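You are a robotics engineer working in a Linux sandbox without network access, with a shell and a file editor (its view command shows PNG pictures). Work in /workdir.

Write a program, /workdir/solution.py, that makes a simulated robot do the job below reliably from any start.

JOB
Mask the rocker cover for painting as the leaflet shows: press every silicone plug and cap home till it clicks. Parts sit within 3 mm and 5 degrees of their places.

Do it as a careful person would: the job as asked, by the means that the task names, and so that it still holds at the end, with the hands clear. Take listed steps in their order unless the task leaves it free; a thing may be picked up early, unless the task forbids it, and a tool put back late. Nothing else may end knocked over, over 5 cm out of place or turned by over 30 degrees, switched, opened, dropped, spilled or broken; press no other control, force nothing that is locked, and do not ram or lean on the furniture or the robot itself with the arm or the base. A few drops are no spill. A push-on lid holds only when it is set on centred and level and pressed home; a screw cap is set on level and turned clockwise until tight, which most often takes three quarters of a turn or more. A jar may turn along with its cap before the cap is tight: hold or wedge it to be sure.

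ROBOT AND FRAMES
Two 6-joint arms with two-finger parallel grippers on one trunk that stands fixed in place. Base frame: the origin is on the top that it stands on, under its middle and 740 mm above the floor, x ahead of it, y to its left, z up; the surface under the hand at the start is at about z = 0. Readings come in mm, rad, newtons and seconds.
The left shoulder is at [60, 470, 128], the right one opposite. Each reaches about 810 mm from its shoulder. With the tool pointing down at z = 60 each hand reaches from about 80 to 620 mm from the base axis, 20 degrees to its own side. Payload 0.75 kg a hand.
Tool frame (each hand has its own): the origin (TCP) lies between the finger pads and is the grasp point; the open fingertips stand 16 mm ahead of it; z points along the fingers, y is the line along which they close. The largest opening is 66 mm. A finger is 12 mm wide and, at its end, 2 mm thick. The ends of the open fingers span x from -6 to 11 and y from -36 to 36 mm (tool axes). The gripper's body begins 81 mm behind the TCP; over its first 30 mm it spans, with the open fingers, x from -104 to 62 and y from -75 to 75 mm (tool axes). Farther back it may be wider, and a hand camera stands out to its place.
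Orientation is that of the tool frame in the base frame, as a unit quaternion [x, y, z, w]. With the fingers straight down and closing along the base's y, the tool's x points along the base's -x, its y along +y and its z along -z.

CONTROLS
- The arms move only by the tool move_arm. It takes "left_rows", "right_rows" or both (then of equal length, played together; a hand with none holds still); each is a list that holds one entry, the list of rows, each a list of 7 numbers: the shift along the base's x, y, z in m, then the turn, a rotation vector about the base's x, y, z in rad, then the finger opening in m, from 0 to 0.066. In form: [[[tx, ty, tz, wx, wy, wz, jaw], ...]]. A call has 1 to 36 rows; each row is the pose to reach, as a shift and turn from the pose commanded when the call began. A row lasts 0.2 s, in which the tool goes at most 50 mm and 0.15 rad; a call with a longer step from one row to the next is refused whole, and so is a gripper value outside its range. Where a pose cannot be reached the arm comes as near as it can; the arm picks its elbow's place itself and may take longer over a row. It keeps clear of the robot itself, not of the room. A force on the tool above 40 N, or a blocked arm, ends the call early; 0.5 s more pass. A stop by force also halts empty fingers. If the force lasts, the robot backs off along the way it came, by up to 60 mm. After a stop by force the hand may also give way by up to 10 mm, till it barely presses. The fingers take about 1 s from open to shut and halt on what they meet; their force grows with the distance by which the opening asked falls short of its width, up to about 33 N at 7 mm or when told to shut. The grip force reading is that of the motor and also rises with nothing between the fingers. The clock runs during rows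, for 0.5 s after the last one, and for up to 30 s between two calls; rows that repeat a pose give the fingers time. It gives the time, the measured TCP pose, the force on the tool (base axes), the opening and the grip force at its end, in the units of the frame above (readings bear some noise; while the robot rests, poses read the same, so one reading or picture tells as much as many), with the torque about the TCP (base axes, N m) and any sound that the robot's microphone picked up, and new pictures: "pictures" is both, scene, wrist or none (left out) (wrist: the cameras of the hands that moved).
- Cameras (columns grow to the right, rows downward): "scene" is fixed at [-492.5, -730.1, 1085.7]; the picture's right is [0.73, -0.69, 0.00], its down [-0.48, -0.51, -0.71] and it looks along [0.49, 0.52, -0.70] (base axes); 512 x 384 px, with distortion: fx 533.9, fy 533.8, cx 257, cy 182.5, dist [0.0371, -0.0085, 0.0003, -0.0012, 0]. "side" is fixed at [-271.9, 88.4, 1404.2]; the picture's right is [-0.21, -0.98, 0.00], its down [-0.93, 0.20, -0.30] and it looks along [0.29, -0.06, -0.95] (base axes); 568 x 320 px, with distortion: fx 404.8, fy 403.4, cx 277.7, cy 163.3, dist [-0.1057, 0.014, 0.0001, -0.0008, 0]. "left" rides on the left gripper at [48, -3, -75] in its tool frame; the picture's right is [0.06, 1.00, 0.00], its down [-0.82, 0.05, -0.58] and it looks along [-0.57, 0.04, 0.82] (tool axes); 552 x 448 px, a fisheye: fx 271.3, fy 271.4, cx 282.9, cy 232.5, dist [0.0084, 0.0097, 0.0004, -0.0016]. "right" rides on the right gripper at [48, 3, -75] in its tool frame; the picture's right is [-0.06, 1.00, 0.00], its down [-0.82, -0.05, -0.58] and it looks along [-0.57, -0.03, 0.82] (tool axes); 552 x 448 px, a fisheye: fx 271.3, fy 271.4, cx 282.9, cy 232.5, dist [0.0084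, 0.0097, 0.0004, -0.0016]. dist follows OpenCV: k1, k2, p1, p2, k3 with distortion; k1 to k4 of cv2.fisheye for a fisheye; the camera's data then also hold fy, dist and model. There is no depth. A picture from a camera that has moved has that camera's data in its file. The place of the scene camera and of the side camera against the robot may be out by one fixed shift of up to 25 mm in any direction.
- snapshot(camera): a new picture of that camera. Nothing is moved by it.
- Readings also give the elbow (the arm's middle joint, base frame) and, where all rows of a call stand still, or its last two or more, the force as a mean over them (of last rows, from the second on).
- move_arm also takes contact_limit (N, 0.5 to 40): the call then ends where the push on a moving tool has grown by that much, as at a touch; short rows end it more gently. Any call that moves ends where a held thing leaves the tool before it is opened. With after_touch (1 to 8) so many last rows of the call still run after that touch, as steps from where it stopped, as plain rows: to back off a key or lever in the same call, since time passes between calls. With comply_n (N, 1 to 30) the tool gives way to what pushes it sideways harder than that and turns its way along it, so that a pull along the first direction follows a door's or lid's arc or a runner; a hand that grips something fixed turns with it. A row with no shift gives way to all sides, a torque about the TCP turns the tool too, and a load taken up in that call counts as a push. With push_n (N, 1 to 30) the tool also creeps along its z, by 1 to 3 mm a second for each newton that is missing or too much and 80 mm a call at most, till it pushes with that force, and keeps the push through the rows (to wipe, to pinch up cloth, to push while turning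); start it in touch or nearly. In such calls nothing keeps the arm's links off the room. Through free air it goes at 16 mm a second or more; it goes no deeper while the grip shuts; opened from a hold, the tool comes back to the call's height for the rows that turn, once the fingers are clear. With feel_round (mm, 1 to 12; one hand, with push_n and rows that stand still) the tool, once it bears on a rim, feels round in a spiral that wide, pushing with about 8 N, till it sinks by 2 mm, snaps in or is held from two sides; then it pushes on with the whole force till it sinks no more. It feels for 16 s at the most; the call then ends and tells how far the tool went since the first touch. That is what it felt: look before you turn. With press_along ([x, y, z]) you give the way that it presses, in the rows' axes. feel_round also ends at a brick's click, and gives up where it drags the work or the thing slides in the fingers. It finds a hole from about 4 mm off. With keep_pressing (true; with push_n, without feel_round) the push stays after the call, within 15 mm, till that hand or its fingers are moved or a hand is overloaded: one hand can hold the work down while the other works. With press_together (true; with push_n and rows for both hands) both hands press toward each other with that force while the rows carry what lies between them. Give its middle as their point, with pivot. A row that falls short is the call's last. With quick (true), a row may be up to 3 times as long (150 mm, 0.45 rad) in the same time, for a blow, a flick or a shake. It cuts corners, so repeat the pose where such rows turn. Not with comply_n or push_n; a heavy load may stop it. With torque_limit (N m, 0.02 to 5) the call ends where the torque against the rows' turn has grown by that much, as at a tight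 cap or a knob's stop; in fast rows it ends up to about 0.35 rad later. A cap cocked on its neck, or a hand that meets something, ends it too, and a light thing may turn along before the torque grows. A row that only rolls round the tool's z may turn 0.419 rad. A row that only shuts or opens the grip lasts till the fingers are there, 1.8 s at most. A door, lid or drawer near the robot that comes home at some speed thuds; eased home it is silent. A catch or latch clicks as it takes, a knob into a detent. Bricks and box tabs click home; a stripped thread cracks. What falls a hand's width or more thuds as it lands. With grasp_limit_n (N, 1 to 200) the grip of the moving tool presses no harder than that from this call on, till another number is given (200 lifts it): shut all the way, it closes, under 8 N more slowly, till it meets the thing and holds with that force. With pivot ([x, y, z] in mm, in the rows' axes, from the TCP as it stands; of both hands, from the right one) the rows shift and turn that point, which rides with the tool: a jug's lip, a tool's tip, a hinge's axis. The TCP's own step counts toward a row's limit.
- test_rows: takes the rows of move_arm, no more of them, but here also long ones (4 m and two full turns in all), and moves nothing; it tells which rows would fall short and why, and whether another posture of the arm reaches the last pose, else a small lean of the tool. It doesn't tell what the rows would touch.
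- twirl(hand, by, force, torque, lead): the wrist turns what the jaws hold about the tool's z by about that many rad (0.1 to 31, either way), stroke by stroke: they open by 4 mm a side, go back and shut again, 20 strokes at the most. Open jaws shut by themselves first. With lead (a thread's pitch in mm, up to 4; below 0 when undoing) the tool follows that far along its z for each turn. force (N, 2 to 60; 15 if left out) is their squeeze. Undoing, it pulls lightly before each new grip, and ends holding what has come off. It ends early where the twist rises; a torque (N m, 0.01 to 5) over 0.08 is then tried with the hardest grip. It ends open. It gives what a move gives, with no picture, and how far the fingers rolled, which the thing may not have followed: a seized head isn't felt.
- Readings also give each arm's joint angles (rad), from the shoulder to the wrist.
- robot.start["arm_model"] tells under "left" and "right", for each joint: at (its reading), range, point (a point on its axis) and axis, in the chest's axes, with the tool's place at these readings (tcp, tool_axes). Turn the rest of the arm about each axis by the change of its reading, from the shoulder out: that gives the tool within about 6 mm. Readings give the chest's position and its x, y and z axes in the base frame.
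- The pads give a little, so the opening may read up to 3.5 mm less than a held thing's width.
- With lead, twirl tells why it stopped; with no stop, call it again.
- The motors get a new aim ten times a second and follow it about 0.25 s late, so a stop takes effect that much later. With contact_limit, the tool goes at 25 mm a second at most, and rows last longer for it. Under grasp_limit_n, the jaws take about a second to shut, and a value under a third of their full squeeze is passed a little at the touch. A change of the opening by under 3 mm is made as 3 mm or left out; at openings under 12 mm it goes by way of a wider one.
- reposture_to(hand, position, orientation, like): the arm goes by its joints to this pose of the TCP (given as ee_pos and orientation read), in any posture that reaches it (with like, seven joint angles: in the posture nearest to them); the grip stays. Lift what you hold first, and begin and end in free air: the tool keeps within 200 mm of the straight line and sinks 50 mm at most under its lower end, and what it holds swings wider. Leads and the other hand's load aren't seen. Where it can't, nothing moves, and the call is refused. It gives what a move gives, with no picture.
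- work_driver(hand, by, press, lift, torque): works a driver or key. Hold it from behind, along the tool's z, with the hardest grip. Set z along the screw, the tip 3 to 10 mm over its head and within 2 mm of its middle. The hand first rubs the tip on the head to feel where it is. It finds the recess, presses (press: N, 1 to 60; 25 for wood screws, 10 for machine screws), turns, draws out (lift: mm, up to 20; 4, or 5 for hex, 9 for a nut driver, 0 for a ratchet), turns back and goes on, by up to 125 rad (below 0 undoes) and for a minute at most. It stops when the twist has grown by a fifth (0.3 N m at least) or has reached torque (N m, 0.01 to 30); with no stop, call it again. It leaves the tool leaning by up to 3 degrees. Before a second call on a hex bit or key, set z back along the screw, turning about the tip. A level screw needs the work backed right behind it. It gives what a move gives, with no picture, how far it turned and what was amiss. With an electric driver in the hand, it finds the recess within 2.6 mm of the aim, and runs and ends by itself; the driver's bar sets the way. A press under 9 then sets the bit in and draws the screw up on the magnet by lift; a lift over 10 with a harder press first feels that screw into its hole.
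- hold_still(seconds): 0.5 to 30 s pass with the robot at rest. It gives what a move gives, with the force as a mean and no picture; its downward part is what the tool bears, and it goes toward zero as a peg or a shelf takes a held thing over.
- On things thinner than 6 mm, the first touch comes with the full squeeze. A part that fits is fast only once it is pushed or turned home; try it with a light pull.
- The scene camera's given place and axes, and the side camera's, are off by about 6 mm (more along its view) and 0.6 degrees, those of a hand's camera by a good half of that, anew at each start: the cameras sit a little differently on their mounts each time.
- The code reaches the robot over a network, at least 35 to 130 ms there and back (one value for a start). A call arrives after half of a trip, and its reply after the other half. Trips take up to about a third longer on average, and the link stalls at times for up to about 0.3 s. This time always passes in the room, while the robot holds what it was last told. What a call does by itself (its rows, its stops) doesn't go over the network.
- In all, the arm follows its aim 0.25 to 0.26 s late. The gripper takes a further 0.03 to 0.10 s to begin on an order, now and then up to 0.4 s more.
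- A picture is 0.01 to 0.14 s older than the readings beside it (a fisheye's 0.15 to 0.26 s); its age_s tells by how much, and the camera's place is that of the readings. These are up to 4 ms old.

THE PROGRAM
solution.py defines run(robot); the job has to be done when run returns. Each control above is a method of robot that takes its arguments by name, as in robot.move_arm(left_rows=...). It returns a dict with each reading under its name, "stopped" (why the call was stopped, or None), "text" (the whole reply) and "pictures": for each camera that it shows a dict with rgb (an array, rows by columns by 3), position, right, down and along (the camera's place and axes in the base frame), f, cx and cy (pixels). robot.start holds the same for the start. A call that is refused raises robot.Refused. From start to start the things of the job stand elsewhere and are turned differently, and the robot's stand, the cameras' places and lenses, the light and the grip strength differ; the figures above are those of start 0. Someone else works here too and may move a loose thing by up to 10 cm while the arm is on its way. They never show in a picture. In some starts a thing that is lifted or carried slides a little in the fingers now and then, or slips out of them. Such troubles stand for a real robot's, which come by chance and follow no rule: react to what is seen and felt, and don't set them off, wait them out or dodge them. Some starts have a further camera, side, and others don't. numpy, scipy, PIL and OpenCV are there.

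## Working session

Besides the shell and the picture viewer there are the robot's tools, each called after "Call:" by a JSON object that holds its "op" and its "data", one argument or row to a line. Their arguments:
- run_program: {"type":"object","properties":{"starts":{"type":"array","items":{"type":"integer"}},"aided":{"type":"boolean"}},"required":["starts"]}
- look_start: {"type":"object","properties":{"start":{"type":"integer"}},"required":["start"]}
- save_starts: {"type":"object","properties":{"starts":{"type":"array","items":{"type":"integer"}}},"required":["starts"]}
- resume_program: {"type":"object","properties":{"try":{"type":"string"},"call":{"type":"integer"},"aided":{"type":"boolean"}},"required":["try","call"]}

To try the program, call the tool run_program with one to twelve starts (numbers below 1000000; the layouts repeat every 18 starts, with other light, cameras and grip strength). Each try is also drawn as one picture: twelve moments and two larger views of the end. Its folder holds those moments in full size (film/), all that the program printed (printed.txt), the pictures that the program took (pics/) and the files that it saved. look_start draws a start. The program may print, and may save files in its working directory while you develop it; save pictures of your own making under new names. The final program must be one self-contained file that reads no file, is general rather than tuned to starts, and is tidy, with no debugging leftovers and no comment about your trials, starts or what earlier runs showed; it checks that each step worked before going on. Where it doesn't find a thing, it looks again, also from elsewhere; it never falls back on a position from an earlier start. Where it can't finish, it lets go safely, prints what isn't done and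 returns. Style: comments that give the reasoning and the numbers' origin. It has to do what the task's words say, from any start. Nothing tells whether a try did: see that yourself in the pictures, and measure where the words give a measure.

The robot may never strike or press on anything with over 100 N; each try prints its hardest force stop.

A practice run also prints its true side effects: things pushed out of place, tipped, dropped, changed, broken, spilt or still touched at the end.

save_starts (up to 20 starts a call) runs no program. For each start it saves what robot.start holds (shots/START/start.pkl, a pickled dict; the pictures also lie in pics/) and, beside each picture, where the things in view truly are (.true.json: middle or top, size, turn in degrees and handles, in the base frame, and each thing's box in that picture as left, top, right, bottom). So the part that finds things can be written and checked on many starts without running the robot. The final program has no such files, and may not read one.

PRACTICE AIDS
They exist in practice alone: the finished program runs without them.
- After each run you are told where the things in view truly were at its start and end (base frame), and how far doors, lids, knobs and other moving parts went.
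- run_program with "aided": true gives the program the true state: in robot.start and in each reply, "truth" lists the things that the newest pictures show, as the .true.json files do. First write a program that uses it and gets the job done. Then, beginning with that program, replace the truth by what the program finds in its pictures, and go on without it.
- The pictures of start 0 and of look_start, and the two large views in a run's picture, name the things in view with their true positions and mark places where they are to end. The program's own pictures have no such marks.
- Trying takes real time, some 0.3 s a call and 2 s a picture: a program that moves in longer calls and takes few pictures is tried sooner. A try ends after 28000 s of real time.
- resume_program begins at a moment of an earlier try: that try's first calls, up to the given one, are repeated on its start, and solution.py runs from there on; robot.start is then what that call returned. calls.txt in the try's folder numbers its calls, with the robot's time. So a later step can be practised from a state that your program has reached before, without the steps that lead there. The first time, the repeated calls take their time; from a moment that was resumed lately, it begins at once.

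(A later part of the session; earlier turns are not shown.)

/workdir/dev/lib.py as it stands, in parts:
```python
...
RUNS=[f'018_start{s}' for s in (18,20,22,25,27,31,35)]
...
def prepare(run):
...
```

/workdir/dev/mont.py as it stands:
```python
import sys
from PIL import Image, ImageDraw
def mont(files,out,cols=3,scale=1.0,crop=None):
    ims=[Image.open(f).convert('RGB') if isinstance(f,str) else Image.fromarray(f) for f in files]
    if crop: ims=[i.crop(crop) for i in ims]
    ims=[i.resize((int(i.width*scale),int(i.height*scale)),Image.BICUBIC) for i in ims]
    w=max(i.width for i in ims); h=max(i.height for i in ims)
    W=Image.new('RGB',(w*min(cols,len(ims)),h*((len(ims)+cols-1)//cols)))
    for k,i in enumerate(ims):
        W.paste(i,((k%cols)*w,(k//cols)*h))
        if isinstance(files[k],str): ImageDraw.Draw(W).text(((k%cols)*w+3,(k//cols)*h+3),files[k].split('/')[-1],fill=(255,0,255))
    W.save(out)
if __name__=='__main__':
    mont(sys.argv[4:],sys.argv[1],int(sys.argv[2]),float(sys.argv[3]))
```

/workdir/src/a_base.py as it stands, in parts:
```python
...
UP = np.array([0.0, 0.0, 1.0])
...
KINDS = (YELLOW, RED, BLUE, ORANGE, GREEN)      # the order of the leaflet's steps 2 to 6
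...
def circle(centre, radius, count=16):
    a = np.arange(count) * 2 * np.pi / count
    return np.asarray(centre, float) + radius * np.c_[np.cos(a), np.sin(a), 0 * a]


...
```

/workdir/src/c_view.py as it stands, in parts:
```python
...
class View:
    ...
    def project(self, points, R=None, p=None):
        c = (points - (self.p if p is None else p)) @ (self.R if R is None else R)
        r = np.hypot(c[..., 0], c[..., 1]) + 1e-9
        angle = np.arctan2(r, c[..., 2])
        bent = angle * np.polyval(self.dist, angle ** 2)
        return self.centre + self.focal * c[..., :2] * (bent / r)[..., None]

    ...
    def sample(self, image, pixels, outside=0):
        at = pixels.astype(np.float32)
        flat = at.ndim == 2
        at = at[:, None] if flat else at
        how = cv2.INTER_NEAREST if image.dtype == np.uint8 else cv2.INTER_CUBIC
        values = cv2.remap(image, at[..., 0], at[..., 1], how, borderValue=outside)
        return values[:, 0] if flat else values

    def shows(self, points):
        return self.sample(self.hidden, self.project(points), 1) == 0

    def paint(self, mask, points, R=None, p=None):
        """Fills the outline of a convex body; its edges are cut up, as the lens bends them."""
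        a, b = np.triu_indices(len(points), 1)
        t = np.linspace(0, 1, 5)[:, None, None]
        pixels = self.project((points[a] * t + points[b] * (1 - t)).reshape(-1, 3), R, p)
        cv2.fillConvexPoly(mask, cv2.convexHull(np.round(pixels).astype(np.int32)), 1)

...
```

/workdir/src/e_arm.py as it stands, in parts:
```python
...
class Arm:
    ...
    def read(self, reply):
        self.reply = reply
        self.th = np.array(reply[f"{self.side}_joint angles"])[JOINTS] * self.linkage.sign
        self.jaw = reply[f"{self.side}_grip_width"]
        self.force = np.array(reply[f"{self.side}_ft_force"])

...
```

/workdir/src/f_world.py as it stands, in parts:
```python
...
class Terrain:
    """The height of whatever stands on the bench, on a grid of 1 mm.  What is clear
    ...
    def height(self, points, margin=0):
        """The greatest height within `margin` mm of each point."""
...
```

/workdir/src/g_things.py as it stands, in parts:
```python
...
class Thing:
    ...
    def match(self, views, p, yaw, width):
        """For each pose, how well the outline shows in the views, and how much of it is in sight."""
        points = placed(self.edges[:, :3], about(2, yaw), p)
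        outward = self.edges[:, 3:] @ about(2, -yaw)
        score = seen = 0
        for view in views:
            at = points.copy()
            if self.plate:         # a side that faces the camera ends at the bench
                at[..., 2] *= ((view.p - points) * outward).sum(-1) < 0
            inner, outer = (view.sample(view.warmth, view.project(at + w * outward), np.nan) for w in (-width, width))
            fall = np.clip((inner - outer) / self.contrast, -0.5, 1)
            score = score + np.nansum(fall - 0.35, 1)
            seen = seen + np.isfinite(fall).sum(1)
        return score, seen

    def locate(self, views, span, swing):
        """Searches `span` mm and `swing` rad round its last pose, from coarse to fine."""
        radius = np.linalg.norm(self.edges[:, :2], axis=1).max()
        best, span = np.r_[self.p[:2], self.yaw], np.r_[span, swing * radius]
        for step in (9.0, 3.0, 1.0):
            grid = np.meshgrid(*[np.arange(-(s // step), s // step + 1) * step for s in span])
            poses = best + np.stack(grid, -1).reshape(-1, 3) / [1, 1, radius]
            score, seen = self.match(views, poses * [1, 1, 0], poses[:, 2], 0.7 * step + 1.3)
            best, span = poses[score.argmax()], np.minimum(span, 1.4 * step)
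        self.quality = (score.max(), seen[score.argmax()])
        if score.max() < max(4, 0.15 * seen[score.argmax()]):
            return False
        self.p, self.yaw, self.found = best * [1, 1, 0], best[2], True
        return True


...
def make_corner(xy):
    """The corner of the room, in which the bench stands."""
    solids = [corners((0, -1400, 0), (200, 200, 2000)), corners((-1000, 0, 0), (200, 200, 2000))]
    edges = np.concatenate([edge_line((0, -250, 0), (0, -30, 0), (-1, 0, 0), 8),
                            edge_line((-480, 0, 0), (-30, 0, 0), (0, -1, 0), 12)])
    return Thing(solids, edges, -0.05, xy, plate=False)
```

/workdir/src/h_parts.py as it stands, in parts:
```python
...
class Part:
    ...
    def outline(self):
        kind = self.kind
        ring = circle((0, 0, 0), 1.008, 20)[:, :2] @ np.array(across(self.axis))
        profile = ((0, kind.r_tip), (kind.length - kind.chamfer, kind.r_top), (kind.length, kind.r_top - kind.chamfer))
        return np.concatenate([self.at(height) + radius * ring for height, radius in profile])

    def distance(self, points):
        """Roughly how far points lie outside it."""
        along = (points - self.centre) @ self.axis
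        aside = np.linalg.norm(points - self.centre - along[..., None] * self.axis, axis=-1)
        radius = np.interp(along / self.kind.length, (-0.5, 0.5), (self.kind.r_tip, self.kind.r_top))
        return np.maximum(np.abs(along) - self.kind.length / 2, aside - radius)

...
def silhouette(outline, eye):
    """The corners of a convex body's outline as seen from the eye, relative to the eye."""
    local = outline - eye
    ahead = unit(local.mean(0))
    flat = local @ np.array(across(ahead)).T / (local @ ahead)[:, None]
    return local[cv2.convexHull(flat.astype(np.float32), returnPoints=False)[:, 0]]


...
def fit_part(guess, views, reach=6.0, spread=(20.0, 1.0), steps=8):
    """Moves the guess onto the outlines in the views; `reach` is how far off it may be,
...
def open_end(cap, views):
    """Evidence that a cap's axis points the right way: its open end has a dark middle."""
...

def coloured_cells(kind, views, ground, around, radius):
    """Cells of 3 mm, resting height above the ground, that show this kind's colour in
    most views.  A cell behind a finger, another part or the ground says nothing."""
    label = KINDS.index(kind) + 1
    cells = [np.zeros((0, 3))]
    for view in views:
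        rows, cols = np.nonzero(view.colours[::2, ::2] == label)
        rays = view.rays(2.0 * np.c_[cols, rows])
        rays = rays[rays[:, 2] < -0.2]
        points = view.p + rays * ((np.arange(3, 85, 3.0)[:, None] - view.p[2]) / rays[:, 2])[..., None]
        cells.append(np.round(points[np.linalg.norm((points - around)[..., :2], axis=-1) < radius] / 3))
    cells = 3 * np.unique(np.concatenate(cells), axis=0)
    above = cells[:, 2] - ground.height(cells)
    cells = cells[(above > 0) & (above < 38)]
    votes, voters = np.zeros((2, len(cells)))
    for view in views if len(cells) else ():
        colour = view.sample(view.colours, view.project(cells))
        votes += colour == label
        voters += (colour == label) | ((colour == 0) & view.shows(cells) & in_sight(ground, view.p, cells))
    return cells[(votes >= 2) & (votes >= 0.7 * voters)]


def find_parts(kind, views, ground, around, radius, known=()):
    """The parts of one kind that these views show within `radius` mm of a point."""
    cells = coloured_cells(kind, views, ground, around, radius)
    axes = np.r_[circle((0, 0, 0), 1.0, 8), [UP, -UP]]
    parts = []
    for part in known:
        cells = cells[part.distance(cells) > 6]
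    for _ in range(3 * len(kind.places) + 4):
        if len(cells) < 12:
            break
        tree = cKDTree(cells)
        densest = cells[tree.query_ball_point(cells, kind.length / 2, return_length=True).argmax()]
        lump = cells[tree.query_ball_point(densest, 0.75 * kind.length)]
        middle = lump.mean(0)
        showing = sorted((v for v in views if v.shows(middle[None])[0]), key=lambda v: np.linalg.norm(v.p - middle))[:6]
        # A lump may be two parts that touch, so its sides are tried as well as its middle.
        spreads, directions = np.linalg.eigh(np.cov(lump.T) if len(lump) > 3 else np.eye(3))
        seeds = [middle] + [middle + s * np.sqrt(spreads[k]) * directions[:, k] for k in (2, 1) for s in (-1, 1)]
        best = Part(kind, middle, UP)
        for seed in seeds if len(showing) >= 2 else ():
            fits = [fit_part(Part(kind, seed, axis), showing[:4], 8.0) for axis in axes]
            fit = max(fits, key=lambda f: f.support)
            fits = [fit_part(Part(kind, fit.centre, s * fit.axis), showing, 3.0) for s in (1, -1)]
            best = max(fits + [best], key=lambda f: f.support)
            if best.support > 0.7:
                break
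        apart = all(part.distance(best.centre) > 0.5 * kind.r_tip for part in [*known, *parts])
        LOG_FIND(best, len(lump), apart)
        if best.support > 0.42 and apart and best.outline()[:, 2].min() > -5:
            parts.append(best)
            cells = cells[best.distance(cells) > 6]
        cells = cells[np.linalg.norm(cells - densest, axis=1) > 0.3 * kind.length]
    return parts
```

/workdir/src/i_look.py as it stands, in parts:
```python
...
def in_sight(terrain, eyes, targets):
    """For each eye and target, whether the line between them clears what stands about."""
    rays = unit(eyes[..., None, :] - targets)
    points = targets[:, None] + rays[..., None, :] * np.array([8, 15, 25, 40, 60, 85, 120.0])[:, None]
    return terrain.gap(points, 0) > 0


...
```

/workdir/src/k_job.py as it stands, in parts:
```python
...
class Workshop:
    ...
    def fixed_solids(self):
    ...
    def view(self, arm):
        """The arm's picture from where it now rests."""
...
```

View /workdir/v/a.png

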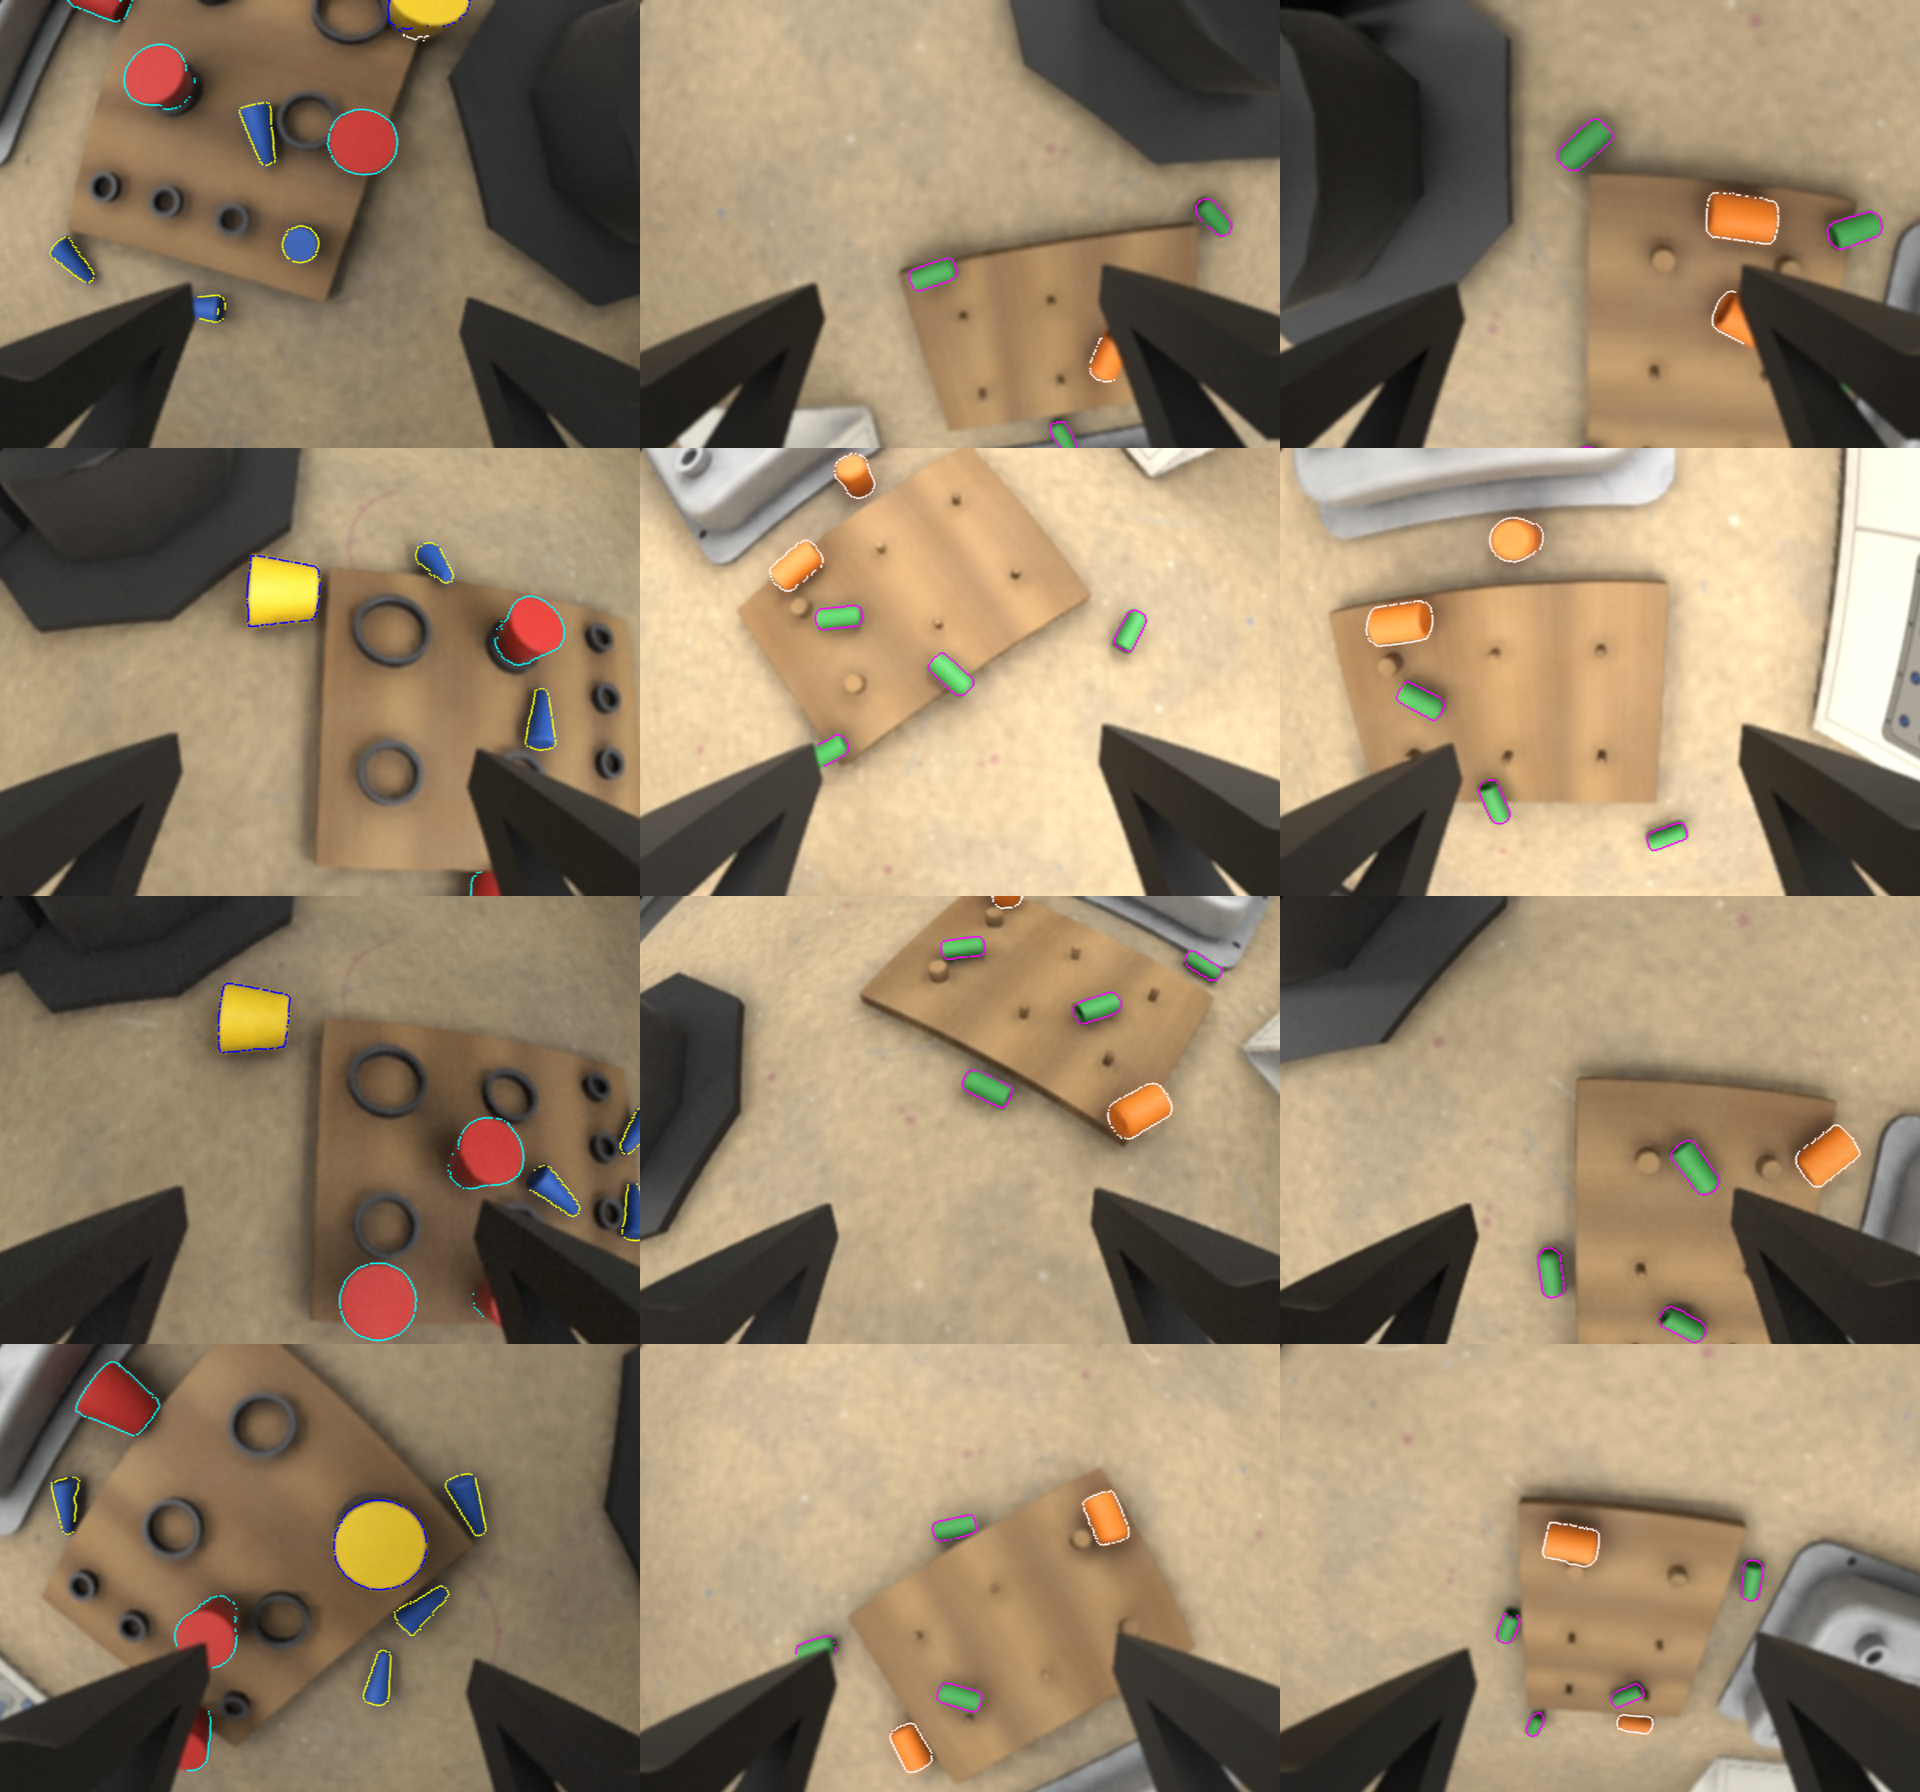

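```bash
cd /workdir; python - <<'E'
s=open('src/g_things.py').read()
s=s.replace('''            inner, outer = (view.sample(view.warmth, view.project(at + w * outward), np.nan) for w in (-width, width))
''','''            aside = outward * (width + 1.7 * np.linalg.norm(view.p - self.p) / view.focal[0])      # the blur
            inner, outer = (view.sample(view.warmth, view.project(q), np.nan) for q in (at - aside, at + aside))
''').replace("0.7 * step + 1.3)","0.7 * step)").replace("(-1, 0, 0), 8),","(-1, 0, 0), 12),").replace("(0, -1, 0), 12)])","(0, -1, 0), 24)])")
open('src/g_things.py','w').write(s)
E
cd dev; cat > w9.py <<'E'
from lib import *
ENDS=[]; FINDS=[]
import lib
lib.LOG_FIND=lambda b,n,a: FINDS.append((b.kind.name[:3],round(b.support,2),n,a))
for run in RUNS:
    W,V,T=prepare(run); G=Terrain(W.fixed_solids()); t0=time.time(); out=[]; FINDS.clear()
    for k in KINDS:
        side=-1 if k.cap else 1
        vs=[v for v in V if (v.side=='left')==(side>0)][-7:]
        parts=find_parts(k,vs,G,np.array([0,side*290,0]),330)
        TT=[t for t in T if t['name']==k.name]
        for p in parts:
            t=min(TT,key=lambda t:np.linalg.norm(t['c']-p.centre)); ev=open_end(p,vs) if k.cap else 0
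            ax=p.axis*(-1 if ev<0 else 1); hd=(np.arctan2(ax[1],ax[0])/D-t['yaw']+90+180)%360-180
            out.append(f"{k.name[:3]} {p.support:.2f} {np.round(p.centre-t['c'],1)} t{t['tilt']}:{np.arccos(ax[2])/D-t['tilt']:.0f} h{hd if 20<t['tilt']<160 else 0:.0f}"+(f" ev{ev:.1f}" if k.cap else ''))
        if len(parts)!=len(k.places): out.append(f'!!! {k.name} {len(parts)}')
    print(run,W.corner.found,W.corner.p[:2],'%.1fs'%(time.time()-t0),[f for f in FINDS if f[1]<=0.42 or not f[3]]); print('  '+' | '.join(out))
E
python w9.py
```

```text
018_start18 True [423.   601.98] 22.6s [('yel', np.float64(0.64), 120, False), ('yel', np.float64(0.64), 53, False), ('yel', np.float64(0.67), 32, False), ('yel', np.float64(0.66), 17, False), ('yel', np.float64(0.64), 18, False), ('yel', np.float64(0.61), 9, False), ('red', np.float64(0.77), 235, False), ('red', np.float64(0.81), 115, False), ('red', np.float64(0.77), 140, False), ('red', np.float64(0.77), 91, False), ('red', np.float64(0.77), 55, False), ('red', np.float64(0.81), 42, False), ('red', np.float64(0.81), 27, False), ('red', np.float64(0.77), 27, False), ('red', np.float64(0.85), 16, False), ('red', np.float64(0.77), 21, False), ('blu', np.float64(0.66), 34, False), ('blu', np.float64(0.72), 16, False), ('blu', np.float64(0.72), 12, False), ('ora', np.float64(0.79), 95, False), ('ora', np.float64(0.79), 93, False), ('ora', np.float64(0.8), 46, False), ('ora', np.float64(0.79), 35, False), ('ora', np.float64(0.79), 22, False), ('ora', np.float64(0.8), 18, False), ('ora', np.float64(0.8), 16, False), ('ora', np.float64(0.8), 11, False), ('gre', np.float64(0.7), 50, False), ('gre', np.float64(0.77), 27, False), ('gre', np.float64(0.74), 25, False), ('gre', np.float64(0.78), 24, False), ('gre', np.float64(0.69), 21, False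), ('gre', np.float64(0.79), 16, False), ('gre', np.float64(0.74), 13, False), ('gre', np.float64(0.79), 9, False), ('gre', np.float64(0.76), 8, False), ('gre', np.float64(0.7), 8, False), ('gre', np.float64(0.74), 8, False), ('gre', np.float64(0.78), 5, False)]
  yel 0.66 [-0.5  1.2 -0.1] t0:3 h0 | red 0.82 [ 0.5  0.9 -2. ] t0:1 h0 | red 0.84 [-0.6  1.3 -1.4] t0:3 h0 | red 0.77 [-0.5  0.1 -1.2] t82:3 h-177 | blu 0.72 [-0.3  1.  -1.3] t82:-6 h-35 | blu 0.72 [ 0.9  0.6 -1.8] t0:4 h0 | blu 0.66 [ 0.4  0.4 -3.5] t82:2 h2 | !!! blue thread plug 3 | ora 0.79 [-0.1  0.3  1. ] t90:3 h157 ev0.2 | ora 0.80 [0.6 0.6 1.7] t90:1 h24 ev1.3 | gre 0.69 [-0.  -0.1  0.9] t107:-32 h156 ev-0.4 | gre 0.74 [-0.7  0.1  1.3] t90:-8 h-179 ev0.3 | gre 0.77 [ 0.4 -0.2  0.8] t90:-2 h-1 ev-0.4 | gre 0.79 [ 1.2  0.2 -1. ] t90:-0 h-177 ev0.0
018_start20 True [422.  608.5] 26.0s [('yel', np.float64(0.77), 107, False), ('yel', np.float64(0.77), 72, False), ('yel', np.float64(0.77), 27, False), ('yel', np.float64(0.75), 22, False), ('red', np.float64(0.82), 141, False), ('red', np.float64(0.84), 100, False), ('red', np.float64(0.73), 87, False), ('red', np.float64(0.82), 59, False), ('red', np.float64(0.73), 42, False), ('red', np.float64(0.73), 33, False), ('red', np.float64(0.84), 35, False), ('red', np.float64(0.82), 30, False), ('red', np.float64(0.84), 20, False), ('red', np.float64(0.82), 22, False), ('blu', np.float64(0.65), 62, False), ('blu', np.float64(0.61), 45, False), ('blu', np.float64(0.62), 29, False), ('blu', np.float64(0.6), 27, False), ('blu', np.float64(0.61), 24, False), ('blu', np.float64(0.65), 23, False), ('blu', np.float64(0.6), 11, False), ('blu', np.float64(0.61), 7, False), ('blu', np.float64(0.62), 8, False), ('blu', np.float64(0.65), 10, False), ('blu', np.float64(0.65), 6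, False), ('ora', np.float64(0.94), 62, False), ('ora', np.float64(0.89), 45, False), ('ora', np.float64(0.94), 26, False), ('ora', np.float64(0.89), 16, False), ('ora', np.float64(0.89), 10, False), ('ora', np.float64(0.94), 10, False), ('ora', np.float64(0.89), 8, False), ('ora', np.float64(0.89), 5, False), ('gre', np.float64(0.84), 27, False), ('gre', np.float64(0.8), 24, False), ('gre', np.float64(0.79), 19, False), ('gre', np.float64(0.84), 10, False), ('gre', np.float64(0.71), 9, False), ('gre', np.float64(0.84), 8, False), ('gre', np.float64(0.8), 9, False), ('gre', np.float64(0.8), 6, False), ('gre', np.float64(0.79), 6, False), ('gre', np.float64(0.84), 5, False)]
  yel 0.77 [-0.1 -0.2 -1.6] t82:-1 h-12 | red 0.84 [-1.3  0.1 -1.3] t0:3 h0 | red 0.82 [-0.7 -0.1 -0.7] t69:-1 h-118 | red 0.73 [-1.   0.1 -0.7] t0:2 h0 | blu 0.65 [-1.7  0.1 -1.4] t82:-0 h-179 | blu 0.61 [ 0.1 -0.  -1.4] t82:3 h-37 | blu 0.60 [-0.5  1.3 -0.6] t0:4 h0 | blu 0.68 [0.1 0.1 1.2] t84:1 h-118 | ora 0.89 [-0.5 -0.4  0.7] t90:1 h-0 ev2.5 | ora 0.94 [-0.2 -0.7  0.1] t88:1 h-180 ev0.4 | gre 0.84 [-0.2 -0.3 -0.4] t89:-1 h2 ev-0.1 | gre 0.80 [ 0.8 -1.  -0.5] t90:2 h180 ev-0.2 | gre 0.79 [ 0.1 -0.9 -0.6] t90:0 h-0 ev0.7 | gre 0.70 [-0.5 -1.1 -0.7] t89:1 h177 ev0.5
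018_start22 True [425.   602.99] 11.7s [('yel', np.float64(0.81), 98, False), ('yel', np.float64(0.8), 37, False), ('yel', np.float64(0.81), 31, False), ('yel', np.float64(0.81), 18, False), ('yel', np.float64(0.78), 5, False), ('red', np.float64(0.76), 172, False), ('red', np.float64(0.76), 96, False), ('red', np.float64(0.79), 96, False), ('red', np.float64(0.76), 87, False), ('red', np.float64(0.74), 55, False), ('red', np.float64(0.81), 36, False), ('red', np.float64(0.76), 42, False), ('red', np.float64(0.76), 30, False), ('red', np.float64(0.65), 42, False), ('red', np.float64(0.79), 36, False), ('blu', np.float64(0.69), 20, False), ('blu', np.float64(0.74), 10, False), ('blu', np.float64(0.53), 10, False), ('ora', np.float64(0.83), 53, False), ('ora', np.float64(0.85), 32, False), ('ora', np.float64(0.84), 28, False), ('ora', np.float64(0.83), 16, False), ('ora', np.float64(0.85), 12, False), ('ora', np.float64(0.83), 8, False), ('ora', np.float64(0.85), 7, False), ('ora', np.float64(0.84), 7, False), ('gre', np.float64(0.8), 33, False), ('gre', np.float64(0.87), 14, False), ('gre', np.float64(0.8), 10, False), ('gre', np.float64(0.8), 6, False)]
  yel 0.81 [-0.7  0.5 -0.9] t82:-2 h-36 | red 0.76 [ 0.1  0.3 -0.8] t0:1 h0 | red 0.76 [-0.1  0.7  0. ] t69:2 h-141 | red 0.81 [ 1.  -0.4 -1.9] t0:3 h0 | blu 0.69 [-0.7  0.2 -0.6] t82:-3 h-35 | blu 0.74 [-0.6 -0.2 -0.7] t82:-4 h-1 | blu 0.67 [-0.5  0.  -0.9] t82:-0 h-146 | blu 0.53 [ 0.8  0.3 -0.6] t0:5 h0 | ora 0.83 [ 0.2 -0.3  0.3] t88:1 h-179 ev0.5 | ora 0.85 [-0.3  0.1  0.1] t90:-0 h-18 ev-4.2 | gre 0.79 [-0.5 -0.9 -0.3] t90:1 h11 ev0.0 | gre 0.87 [ 0.2 -0.2 -0.1] t90:1 h-170 ev-0.4 | gre 0.80 [-0.  -0.6 -0.4] t90:2 h-18 ev-0.6 | gre 0.79 [-0.1 -0.3 -2.4] t0:1 h0 ev-4.2
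018_start25 True [421.   605.47] 13.2s [('yel', np.float64(0.79), 93, False), ('yel', np.float64(0.79), 51, False), ('yel', np.float64(0.79), 30, False), ('yel', np.float64(0.78), 14, False), ('yel', np.float64(0.79), 11, False), ('red', np.float64(0.78), 195, False), ('red', np.float64(0.71), 110, False), ('red', np.float64(0.72), 82, False), ('red', np.float64(0.78), 96, False), ('red', np.float64(0.78), 81, False), ('red', np.float64(0.71), 51, False), ('red', np.float64(0.78), 50, False), ('red', np.float64(0.71), 37, False), ('red', np.float64(0.78), 35, False), ('red', np.float64(0.71), 30, False), ('blu', np.float64(0.62), 19, False), ('blu', np.float64(0.69), 17, False), ('blu', np.float64(0.69), 13, False), ('blu', np.float64(0.57), 12, False), ('blu', np.float64(0.57), 6, False), ('blu', np.float64(0.62), 6, False), ('blu', np.float64(0.69), 6, False), ('ora', np.float64(0.83), 17, False), ('ora', np.float64(0.74), 9, False), ('gre', np.float64(0.88), 19, False), ('gre', np.float64(0.88), 11, False), ('gre', np.float64(0.71), 8, False), ('gre', np.float64(0.78), 6, False), ('gre', np.float64(0.87), 5, False), ('gre', np.float64(0.79), 5, False), ('gre', np.float64(0.88), 4, False)]
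  yel 0.79 [-0.7  0.3 -0.3] t82:-2 h-4 | red 0.72 [ 0.4  0.3 -1.2] t0:1 h0 | red 0.78 [ 0.2 -0.3 -0.5] t70:3 h-120 | red 0.71 [ 1.3  0.4 -2.5] t82:-3 h7 | blu 0.69 [ 0.5  1.  -1. ] t121:3 h123 | blu 0.69 [-0.2 -0.4 -1.7] t82:3 h-169 | blu 0.62 [ 0.5  0.6 -2.3] t82:-4 h-36 | blu 0.60 [ 0.1 -0.5 -2.3] t82:4 h174 | ora 0.85 [-0.8 -1.   3.1] t88:1 h-175 ev0.1 | ora 0.74 [-0.1 -0.8  0.2] t0:0 h0 ev-2.0 | gre 0.88 [-0.3 -0.7  0.2] t86:10 h170 ev-0.3 | gre 0.78 [-0.1 -0.   0.3] t90:-0 h180 ev0.0 | gre 0.71 [ 0.5 -1.1 -0.9] t89:2 h3 ev0.0 | gre 0.79 [-0.4 -0.3 -0.6] t90:-2 h-0 ev0.5
018_start27 True [421.   605.29] 16.2s [('yel', np.float64(0.81), 88, False), ('yel', np.float64(0.81), 45, False), ('yel', np.float64(0.81), 18, False), ('yel', np.float64(0.81), 16, False), ('yel', np.float64(0.81), 17, False), ('yel', np.float64(0.81), 6, False), ('red', np.float64(0.73), 30, False), ('red', np.float64(0.78), 6, False), ('blu', np.float64(0.62), 48, False), ('blu', np.float64(0.64), 30, False), ('blu', np.float64(0.66), 15, False), ('blu', np.float64(0.61), 18, False), ('blu', np.float64(0.57), 12, False), ('blu', np.float64(0.65), 8, False), ('blu', np.float64(0.62), 9, False), ('blu', np.float64(0.61), 5, False), ('blu', np.float64(0.66), 3, False), ('ora', np.float64(0.83), 66, False), ('ora', np.float64(0.81), 36, False), ('ora', np.float64(0.82), 31, False), ('ora', np.float64(0.83), 20, False), ('ora', np.float64(0.83), 15, False), ('ora', np.float64(0.83), 14, False), ('ora', np.float64(0.81), 15, False), ('ora', np.float64(0.82), 14, False), ('gre', np.float64(0.81), 20, False), ('gre', np.float64(0.82), 7, False), ('gre', np.float64(0.74), 7, False)]
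  yel 0.81 [-1.2  0.1 -1.2] t82:-2 h-7 | red 0.73 [-0.3  0.1 -1. ] t0:1 h0 | red 0.80 [-0.5 -0.7 -1.1] t0:3 h0 | red 0.78 [-1.1 -0.7 -1.2] t0:3 h0 | blu 0.61 [ 0.9  0.8 -2.4] t82:-2 h-144 | blu 0.64 [-0.2 -0.4 -2.7] t82:8 h-34 | blu 0.66 [-0.2  0.2 -2.3] t82:3 h-143 | blu 0.61 [-0.3 -0.  -1.3] t82:-2 h-144 | ora 0.81 [-0.2 -0.8  0.7] t90:-2 h1 ev-0.4 | ora 0.83 [ 0.1 -0.2  0.5] t88:-0 h-174 ev0.1 | gre 0.81 [ 0.1 -0.6 -0.1] t89:3 h-180 ev-0.5 | gre 0.74 [ 0.  -0.   0.9] t89:1 h179 ev0.0 | gre 0.82 [-0.1 -0.2  0.2] t89:3 h-4 ev0.6 | gre 0.81 [ 0.3  0.  -0. ] t89:2 h-3 ev1.0
018_start31 True [421.   600.64] 18.5s [('yel', np.float64(0.73), 157, False), ('yel', np.float64(0.73), 85, False), ('yel', np.float64(0.73), 58, False), ('yel', np.float64(0.72), 33, False), ('yel', np.float64(0.73), 15, False), ('yel', np.float64(0.73), 10, False), ('red', np.float64(0.8), 149, False), ('red', np.float64(0.8), 68, False), ('red', np.float64(0.73), 44, False), ('red', np.float64(0.83), 49, False), ('red', np.float64(0.81), 40, False), ('red', np.float64(0.79), 43, False), ('red', np.float64(0.79), 32, False), ('red', np.float64(0.78), 15, False), ('red', np.float64(0.83), 25, False), ('red', np.float64(0.83), 18, False), ('blu', np.float64(0.54), 16, False), ('blu', np.float64(0.52), 11, False), ('blu', np.float64(0.68), 10, False), ('blu', np.float64(0.55), 9, False), ('ora', np.float64(0.76), 75, False), ('ora', np.float64(0.78), 22, False), ('ora', np.float64(0.76), 24, False), ('ora', np.float64(0.76), 17, False), ('ora', np.float64(0.76), 11, False), ('ora', np.float64(0.78), 8, False), ('gre', np.float64(0.73), 31, False), ('gre', np.float64(0.7), 25, False), ('gre', np.float64(0.76), 17, False), ('gre', np.float64(0.7), 10, False), ('gre', np.float64(0.73), 10, False), ('gre',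 np.float64(0.68), 8, False), ('gre', np.float64(0.7), 5, False), ('gre', np.float64(0.76), 5, False), ('gre', np.float64(0.68), 4, False)]
  yel 0.73 [-0.2 -0.3 -0.3] t0:1 h0 | red 0.80 [-0.7 -0.2 -1.5] t70:1 h121 | red 0.72 [ 0.5 -0.4 -2.2] t0:2 h0 | red 0.81 [ 1.  -0.8 -3.7] t0:4 h0 | blu 0.54 [-0.  -0.9 -1.1] t82:-2 h-36 | blu 0.52 [-0.8  0.4 -1. ] t82:-7 h3 | blu 0.56 [ 0.2 -0.4 -1.2] t82:8 h-178 | blu 0.64 [ 0.2  0.1 -2.3] t82:7 h-177 | ora 0.78 [-0.2 -1.1  1.9] t90:-1 h82 ev0.6 | ora 0.76 [ 0.3 -1.1 -0.8] t89:5 h177 ev-0.9 | gre 0.70 [-0.2 -0.8 -0.2] t89:1 h3 ev-0.5 | gre 0.76 [-0.7 -1.   0.1] t89:1 h-179 ev0.0 | gre 0.75 [ 0.1 -0.9 -0.2] t90:-3 h-176 ev0.0 | gre 0.68 [-0.7 -0.6 -0.3] t89:10 h-1 ev-0.6
018_start35 True [425.   605.17] 12.5s [('yel', np.float64(0.72), 153, False), ('yel', np.float64(0.72), 80, False), ('yel', np.float64(0.72), 58, False), ('yel', np.float64(0.72), 26, False), ('yel', np.float64(0.72), 14, False), ('red', np.float64(0.79), 79, False), ('red', np.float64(0.76), 70, False), ('red', np.float64(0.76), 32, False), ('red', np.float64(0.8), 30, False), ('red', np.float64(0.76), 26, False), ('red', np.float64(0.75), 30, False), ('red', np.float64(0.78), 12, False), ('red', np.float64(0.76), 11, False), ('red', np.float64(0.76), 14, False), ('red', np.float64(0.76), 10, False), ('blu', np.float64(0.61), 12, False), ('blu', np.float64(0.64), 6, False), ('ora', np.float64(0.95), 176, False), ('ora', np.float64(0.84), 67, False), ('ora', np.float64(0.95), 95, False), ('ora', np.float64(0.95), 57, False), ('ora', np.float64(0.83), 34, False), ('ora', np.float64(0.95), 50, False), ('ora', np.float64(0.95), 36, False), ('ora', np.float64(0.84), 27, False), ('gre', np.float64(0.73), 65, False), ('gre', np.float64(0.73), 37, False), ('gre', np.float64(0.72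), 29, False), ('gre', np.float64(0.82), 14, False), ('gre', np.float64(0.73), 20, False), ('gre', np.float64(0.83), 9, False), ('gre', np.float64(0.72), 8, False), ('gre', np.float64(0.7), 9, False), ('gre', np.float64(0.73), 9, False), ('gre', np.float64(0.73), 6, False), ('gre', np.float64(0.83), 5, False), ('gre', np.float64(0.82), 4, False)]
  yel 0.72 [0.1 0.4 0.1] t0:1 h0 | red 0.80 [-0.  -0.6 -1.3] t0:2 h0 | red 0.76 [-0.4 -0.3 -1.1] t0:1 h0 | red 0.76 [ 0.7 -0.6 -1.8] t0:3 h0 | blu 0.60 [-1.2  0.  -0.4] t82:1 h36 | blu 0.64 [ 0.1 -0.7 -1.4] t82:5 h171 | blu 0.77 [ 0.3  0.5 -2.1] t82:-0 h5 | blu 0.64 [-0.2  0.2 -1.7] t180:-2 h0 | ora 0.95 [-2.3  0.1  0.4] t90:0 h179 ev0.4 | ora 0.83 [-0.8 -0.5  0.9] t86:-1 h-169 ev1.0 | gre 0.70 [-1.  -0.   1.4] t90:3 h-180 ev0.6 | gre 0.72 [-0.4 -0.2  1.3] t89:3 h-180 ev0.6 | gre 0.87 [-0.3 -0.4 -0.1] t50:83 h87 ev-0.2 | gre 0.83 [-1.3 -0.  -0.1] t89:2 h-176 ev2.2
```

```bash
cd /workdir; python - <<'E'
s=open('src/h_parts.py').read()
a=s.index("def coloured_cells"); b=s.index("        tree = cKDTree")
s=s[:a]+'''def coloured_cells(kind, views, ground, around, radius):
    """Cells of 3 mm, at resting height above the ground, that show this kind's colour
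    in some view; and for each view, whether it speaks for or against each cell.
    It says nothing of a cell behind a finger, another part or the ground."""
    label = KINDS.index(kind) + 1
    cells = [np.array([around + 5 * UP]) / 3]
    for view in views:
        rows, cols = np.nonzero(view.colours[::2, ::2] == label)
        rays = view.rays(2.0 * np.c_[cols, rows])
        rays = rays[rays[:, 2] < -0.2]
        points = view.p + rays * ((np.arange(3, 85, 3.0)[:, None] - view.p[2]) / rays[:, 2])[..., None]
        above = points[..., 2] - ground.height(points)
        near = np.linalg.norm((points - around)[..., :2], axis=-1) < radius
        cells.append(np.round(points[near & (above > 0) & (above < 38)] / 3))
    cells = 3 * np.unique(np.concatenate(cells), axis=0)[:30000]
    colours = np.array([view.sample(view.colours, view.project(cells)) for view in views])
    clear = np.array([view.shows(cells) & in_sight(ground, view.p, cells) for view in views])
    return cells, colours == label, (colours == 0) & clear


def find_parts(kind, views, ground, around, radius, known=()):
    """The parts of one kind, other than the known ones, within `radius` mm of a point."""
    every, votes, against = coloured_cells(kind, views, ground, around, radius)
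    axes = np.r_[circle((0, 0, 0), 1.0, 8), [UP, -UP]]

    def explain(part):
        for view, vote in zip(views, votes):
            mask = np.zeros_like(view.hidden)
            view.paint(mask, silhouette(part.outline(), view.p)[::2] + view.p)
            vote &= view.sample(cv2.dilate(mask, np.ones((7, 7), np.uint8)), view.project(every)) == 0

    parts = []
    for part in known:
        if part.kind is kind:
            explain(part)
    for _ in range(2 * len(kind.places) + 4):
        cells = every[(votes.sum(0) >= 2) & (votes.sum(0) >= 2.3 * against.sum(0))]
        if len(cells) < 12:
            break
'''+s[b:]
s=s.replace('''            cells = cells[best.distance(cells) > 6]
        cells = cells[np.linalg.norm(cells - densest, axis=1) > 0.3 * kind.length]
''','''            explain(best)
        votes[:, np.linalg.norm(every - densest, axis=1) < 0.3 * kind.length] = False
''').replace("if best.support > 0.7:","if best.support > 0.68:")
open('src/h_parts.py','w').write(s)
E
cd dev; cat > w10.py <<'E'
from lib import *
import dataclasses,lib
from scipy.optimize import minimize
DATA={k:[] for k in KINDS}
for run in RUNS:
    W,V,T=prepare(run); G=Terrain(W.fixed_solids()); t0=time.time(); n=[]
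    for k in KINDS:
        side=-1 if k.cap else 1
        vs=[v for v in V if (v.side=='left')==(side>0)][-7:]
        parts=find_parts(k,vs,G,np.array([0,side*290,0]),330); n.append(len(parts))
        for p in parts:
            t=min([t for t in T if t['name']==k.name],key=lambda t:np.linalg.norm(t['c']-p.centre)); DATA[k].append((p,t,vs))
    print(run,n,'%.1f'%(time.time()-t0))
for k in KINDS:
    def cost(x,show=False):
        for n,v in zip(('r_tip','r_top','length','chamfer'),x): object.__setattr__(k,n,v)
        S=[];Z=[];A=[]
        for p,t,vs in DATA[k][:14]:
            f=fit_part(p,vs,2.0,steps=4); S.append(f.support); Z.append(f.centre[2]-t['c'][2]); A.append(np.arccos(f.axis[2])/D-t['tilt'])
        if show: print(k.name,x,'support %.3f z %.2f+-%.2f tilt %.1f'%(np.mean(S),np.mean(Z),np.std(Z),np.median(np.abs(A))))
        return -np.mean(S)+0.02*np.mean(Z)**2
    x=np.array([k.r_tip,k.r_top,k.length,k.chamfer]); cost(x,True)
    r=minimize(cost,x,method='Nelder-Mead',options=dict(maxfev=70,initial_simplex=np.r_[[x],x+np.diag([-.4,-.4,-.8,.6])])); cost(r.x,True)
E
python w10.py
```

```text
018_start18 [1, 3, 3, 2, 4] 12.8
018_start20 [1, 3, 4, 2, 4] 6.2
018_start22 [1, 3, 4, 2, 4] 4.4
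018_start25 [1, 3, 4, 2, 4] 3.6
018_start27 [1, 3, 4, 2, 4] 4.7
018_start31 [1, 3, 4, 2, 4] 7.5
018_start35 [1, 3, 4, 2, 4] 5.7
yellow filler plug [14.  18.5 32.   0.5] support 0.739 z -0.46+-0.46 tilt 2.0Traceback (most recent call last):
  File "/workdir/dev/w10.py", line 23, in <module>
    r=minimize(cost,x,method='Nelder-Mead',options=dict(maxfev=70,initial_simplex=np.r_[[x],x+np.diag([-.4,-.4,-.8,.6])])); cost(r.x,True)
    res = _minimize_neldermead(fun, x0, args, callback, bounds=bounds,
                               **options)
    fsim[k] = func(sim[k])
              ~~~~^^^^^^^^
    fx = function(np.copy(x), *(wrapper_args + args))
  File "/workdir/dev/w10.py", line 18, in cost
    for p,t,vs in DATA[k][:14]:
                  ~~~~^^^
KeyError: Kind(name='yellow filler plug', cap=False, length=np.float64(32.0), r_tip=np.float64(13.6), r_top=np.float64(18.5), chamfer=np.float64(0.5), hue=(41, 68, 0.5), tint=(0.3, 0.8, -1.5), r_fit=16.0, r_boss=20.5, z_boss=55.5, z_mouth=55.5, z_home=44.0, places=((-44, 120),))
```

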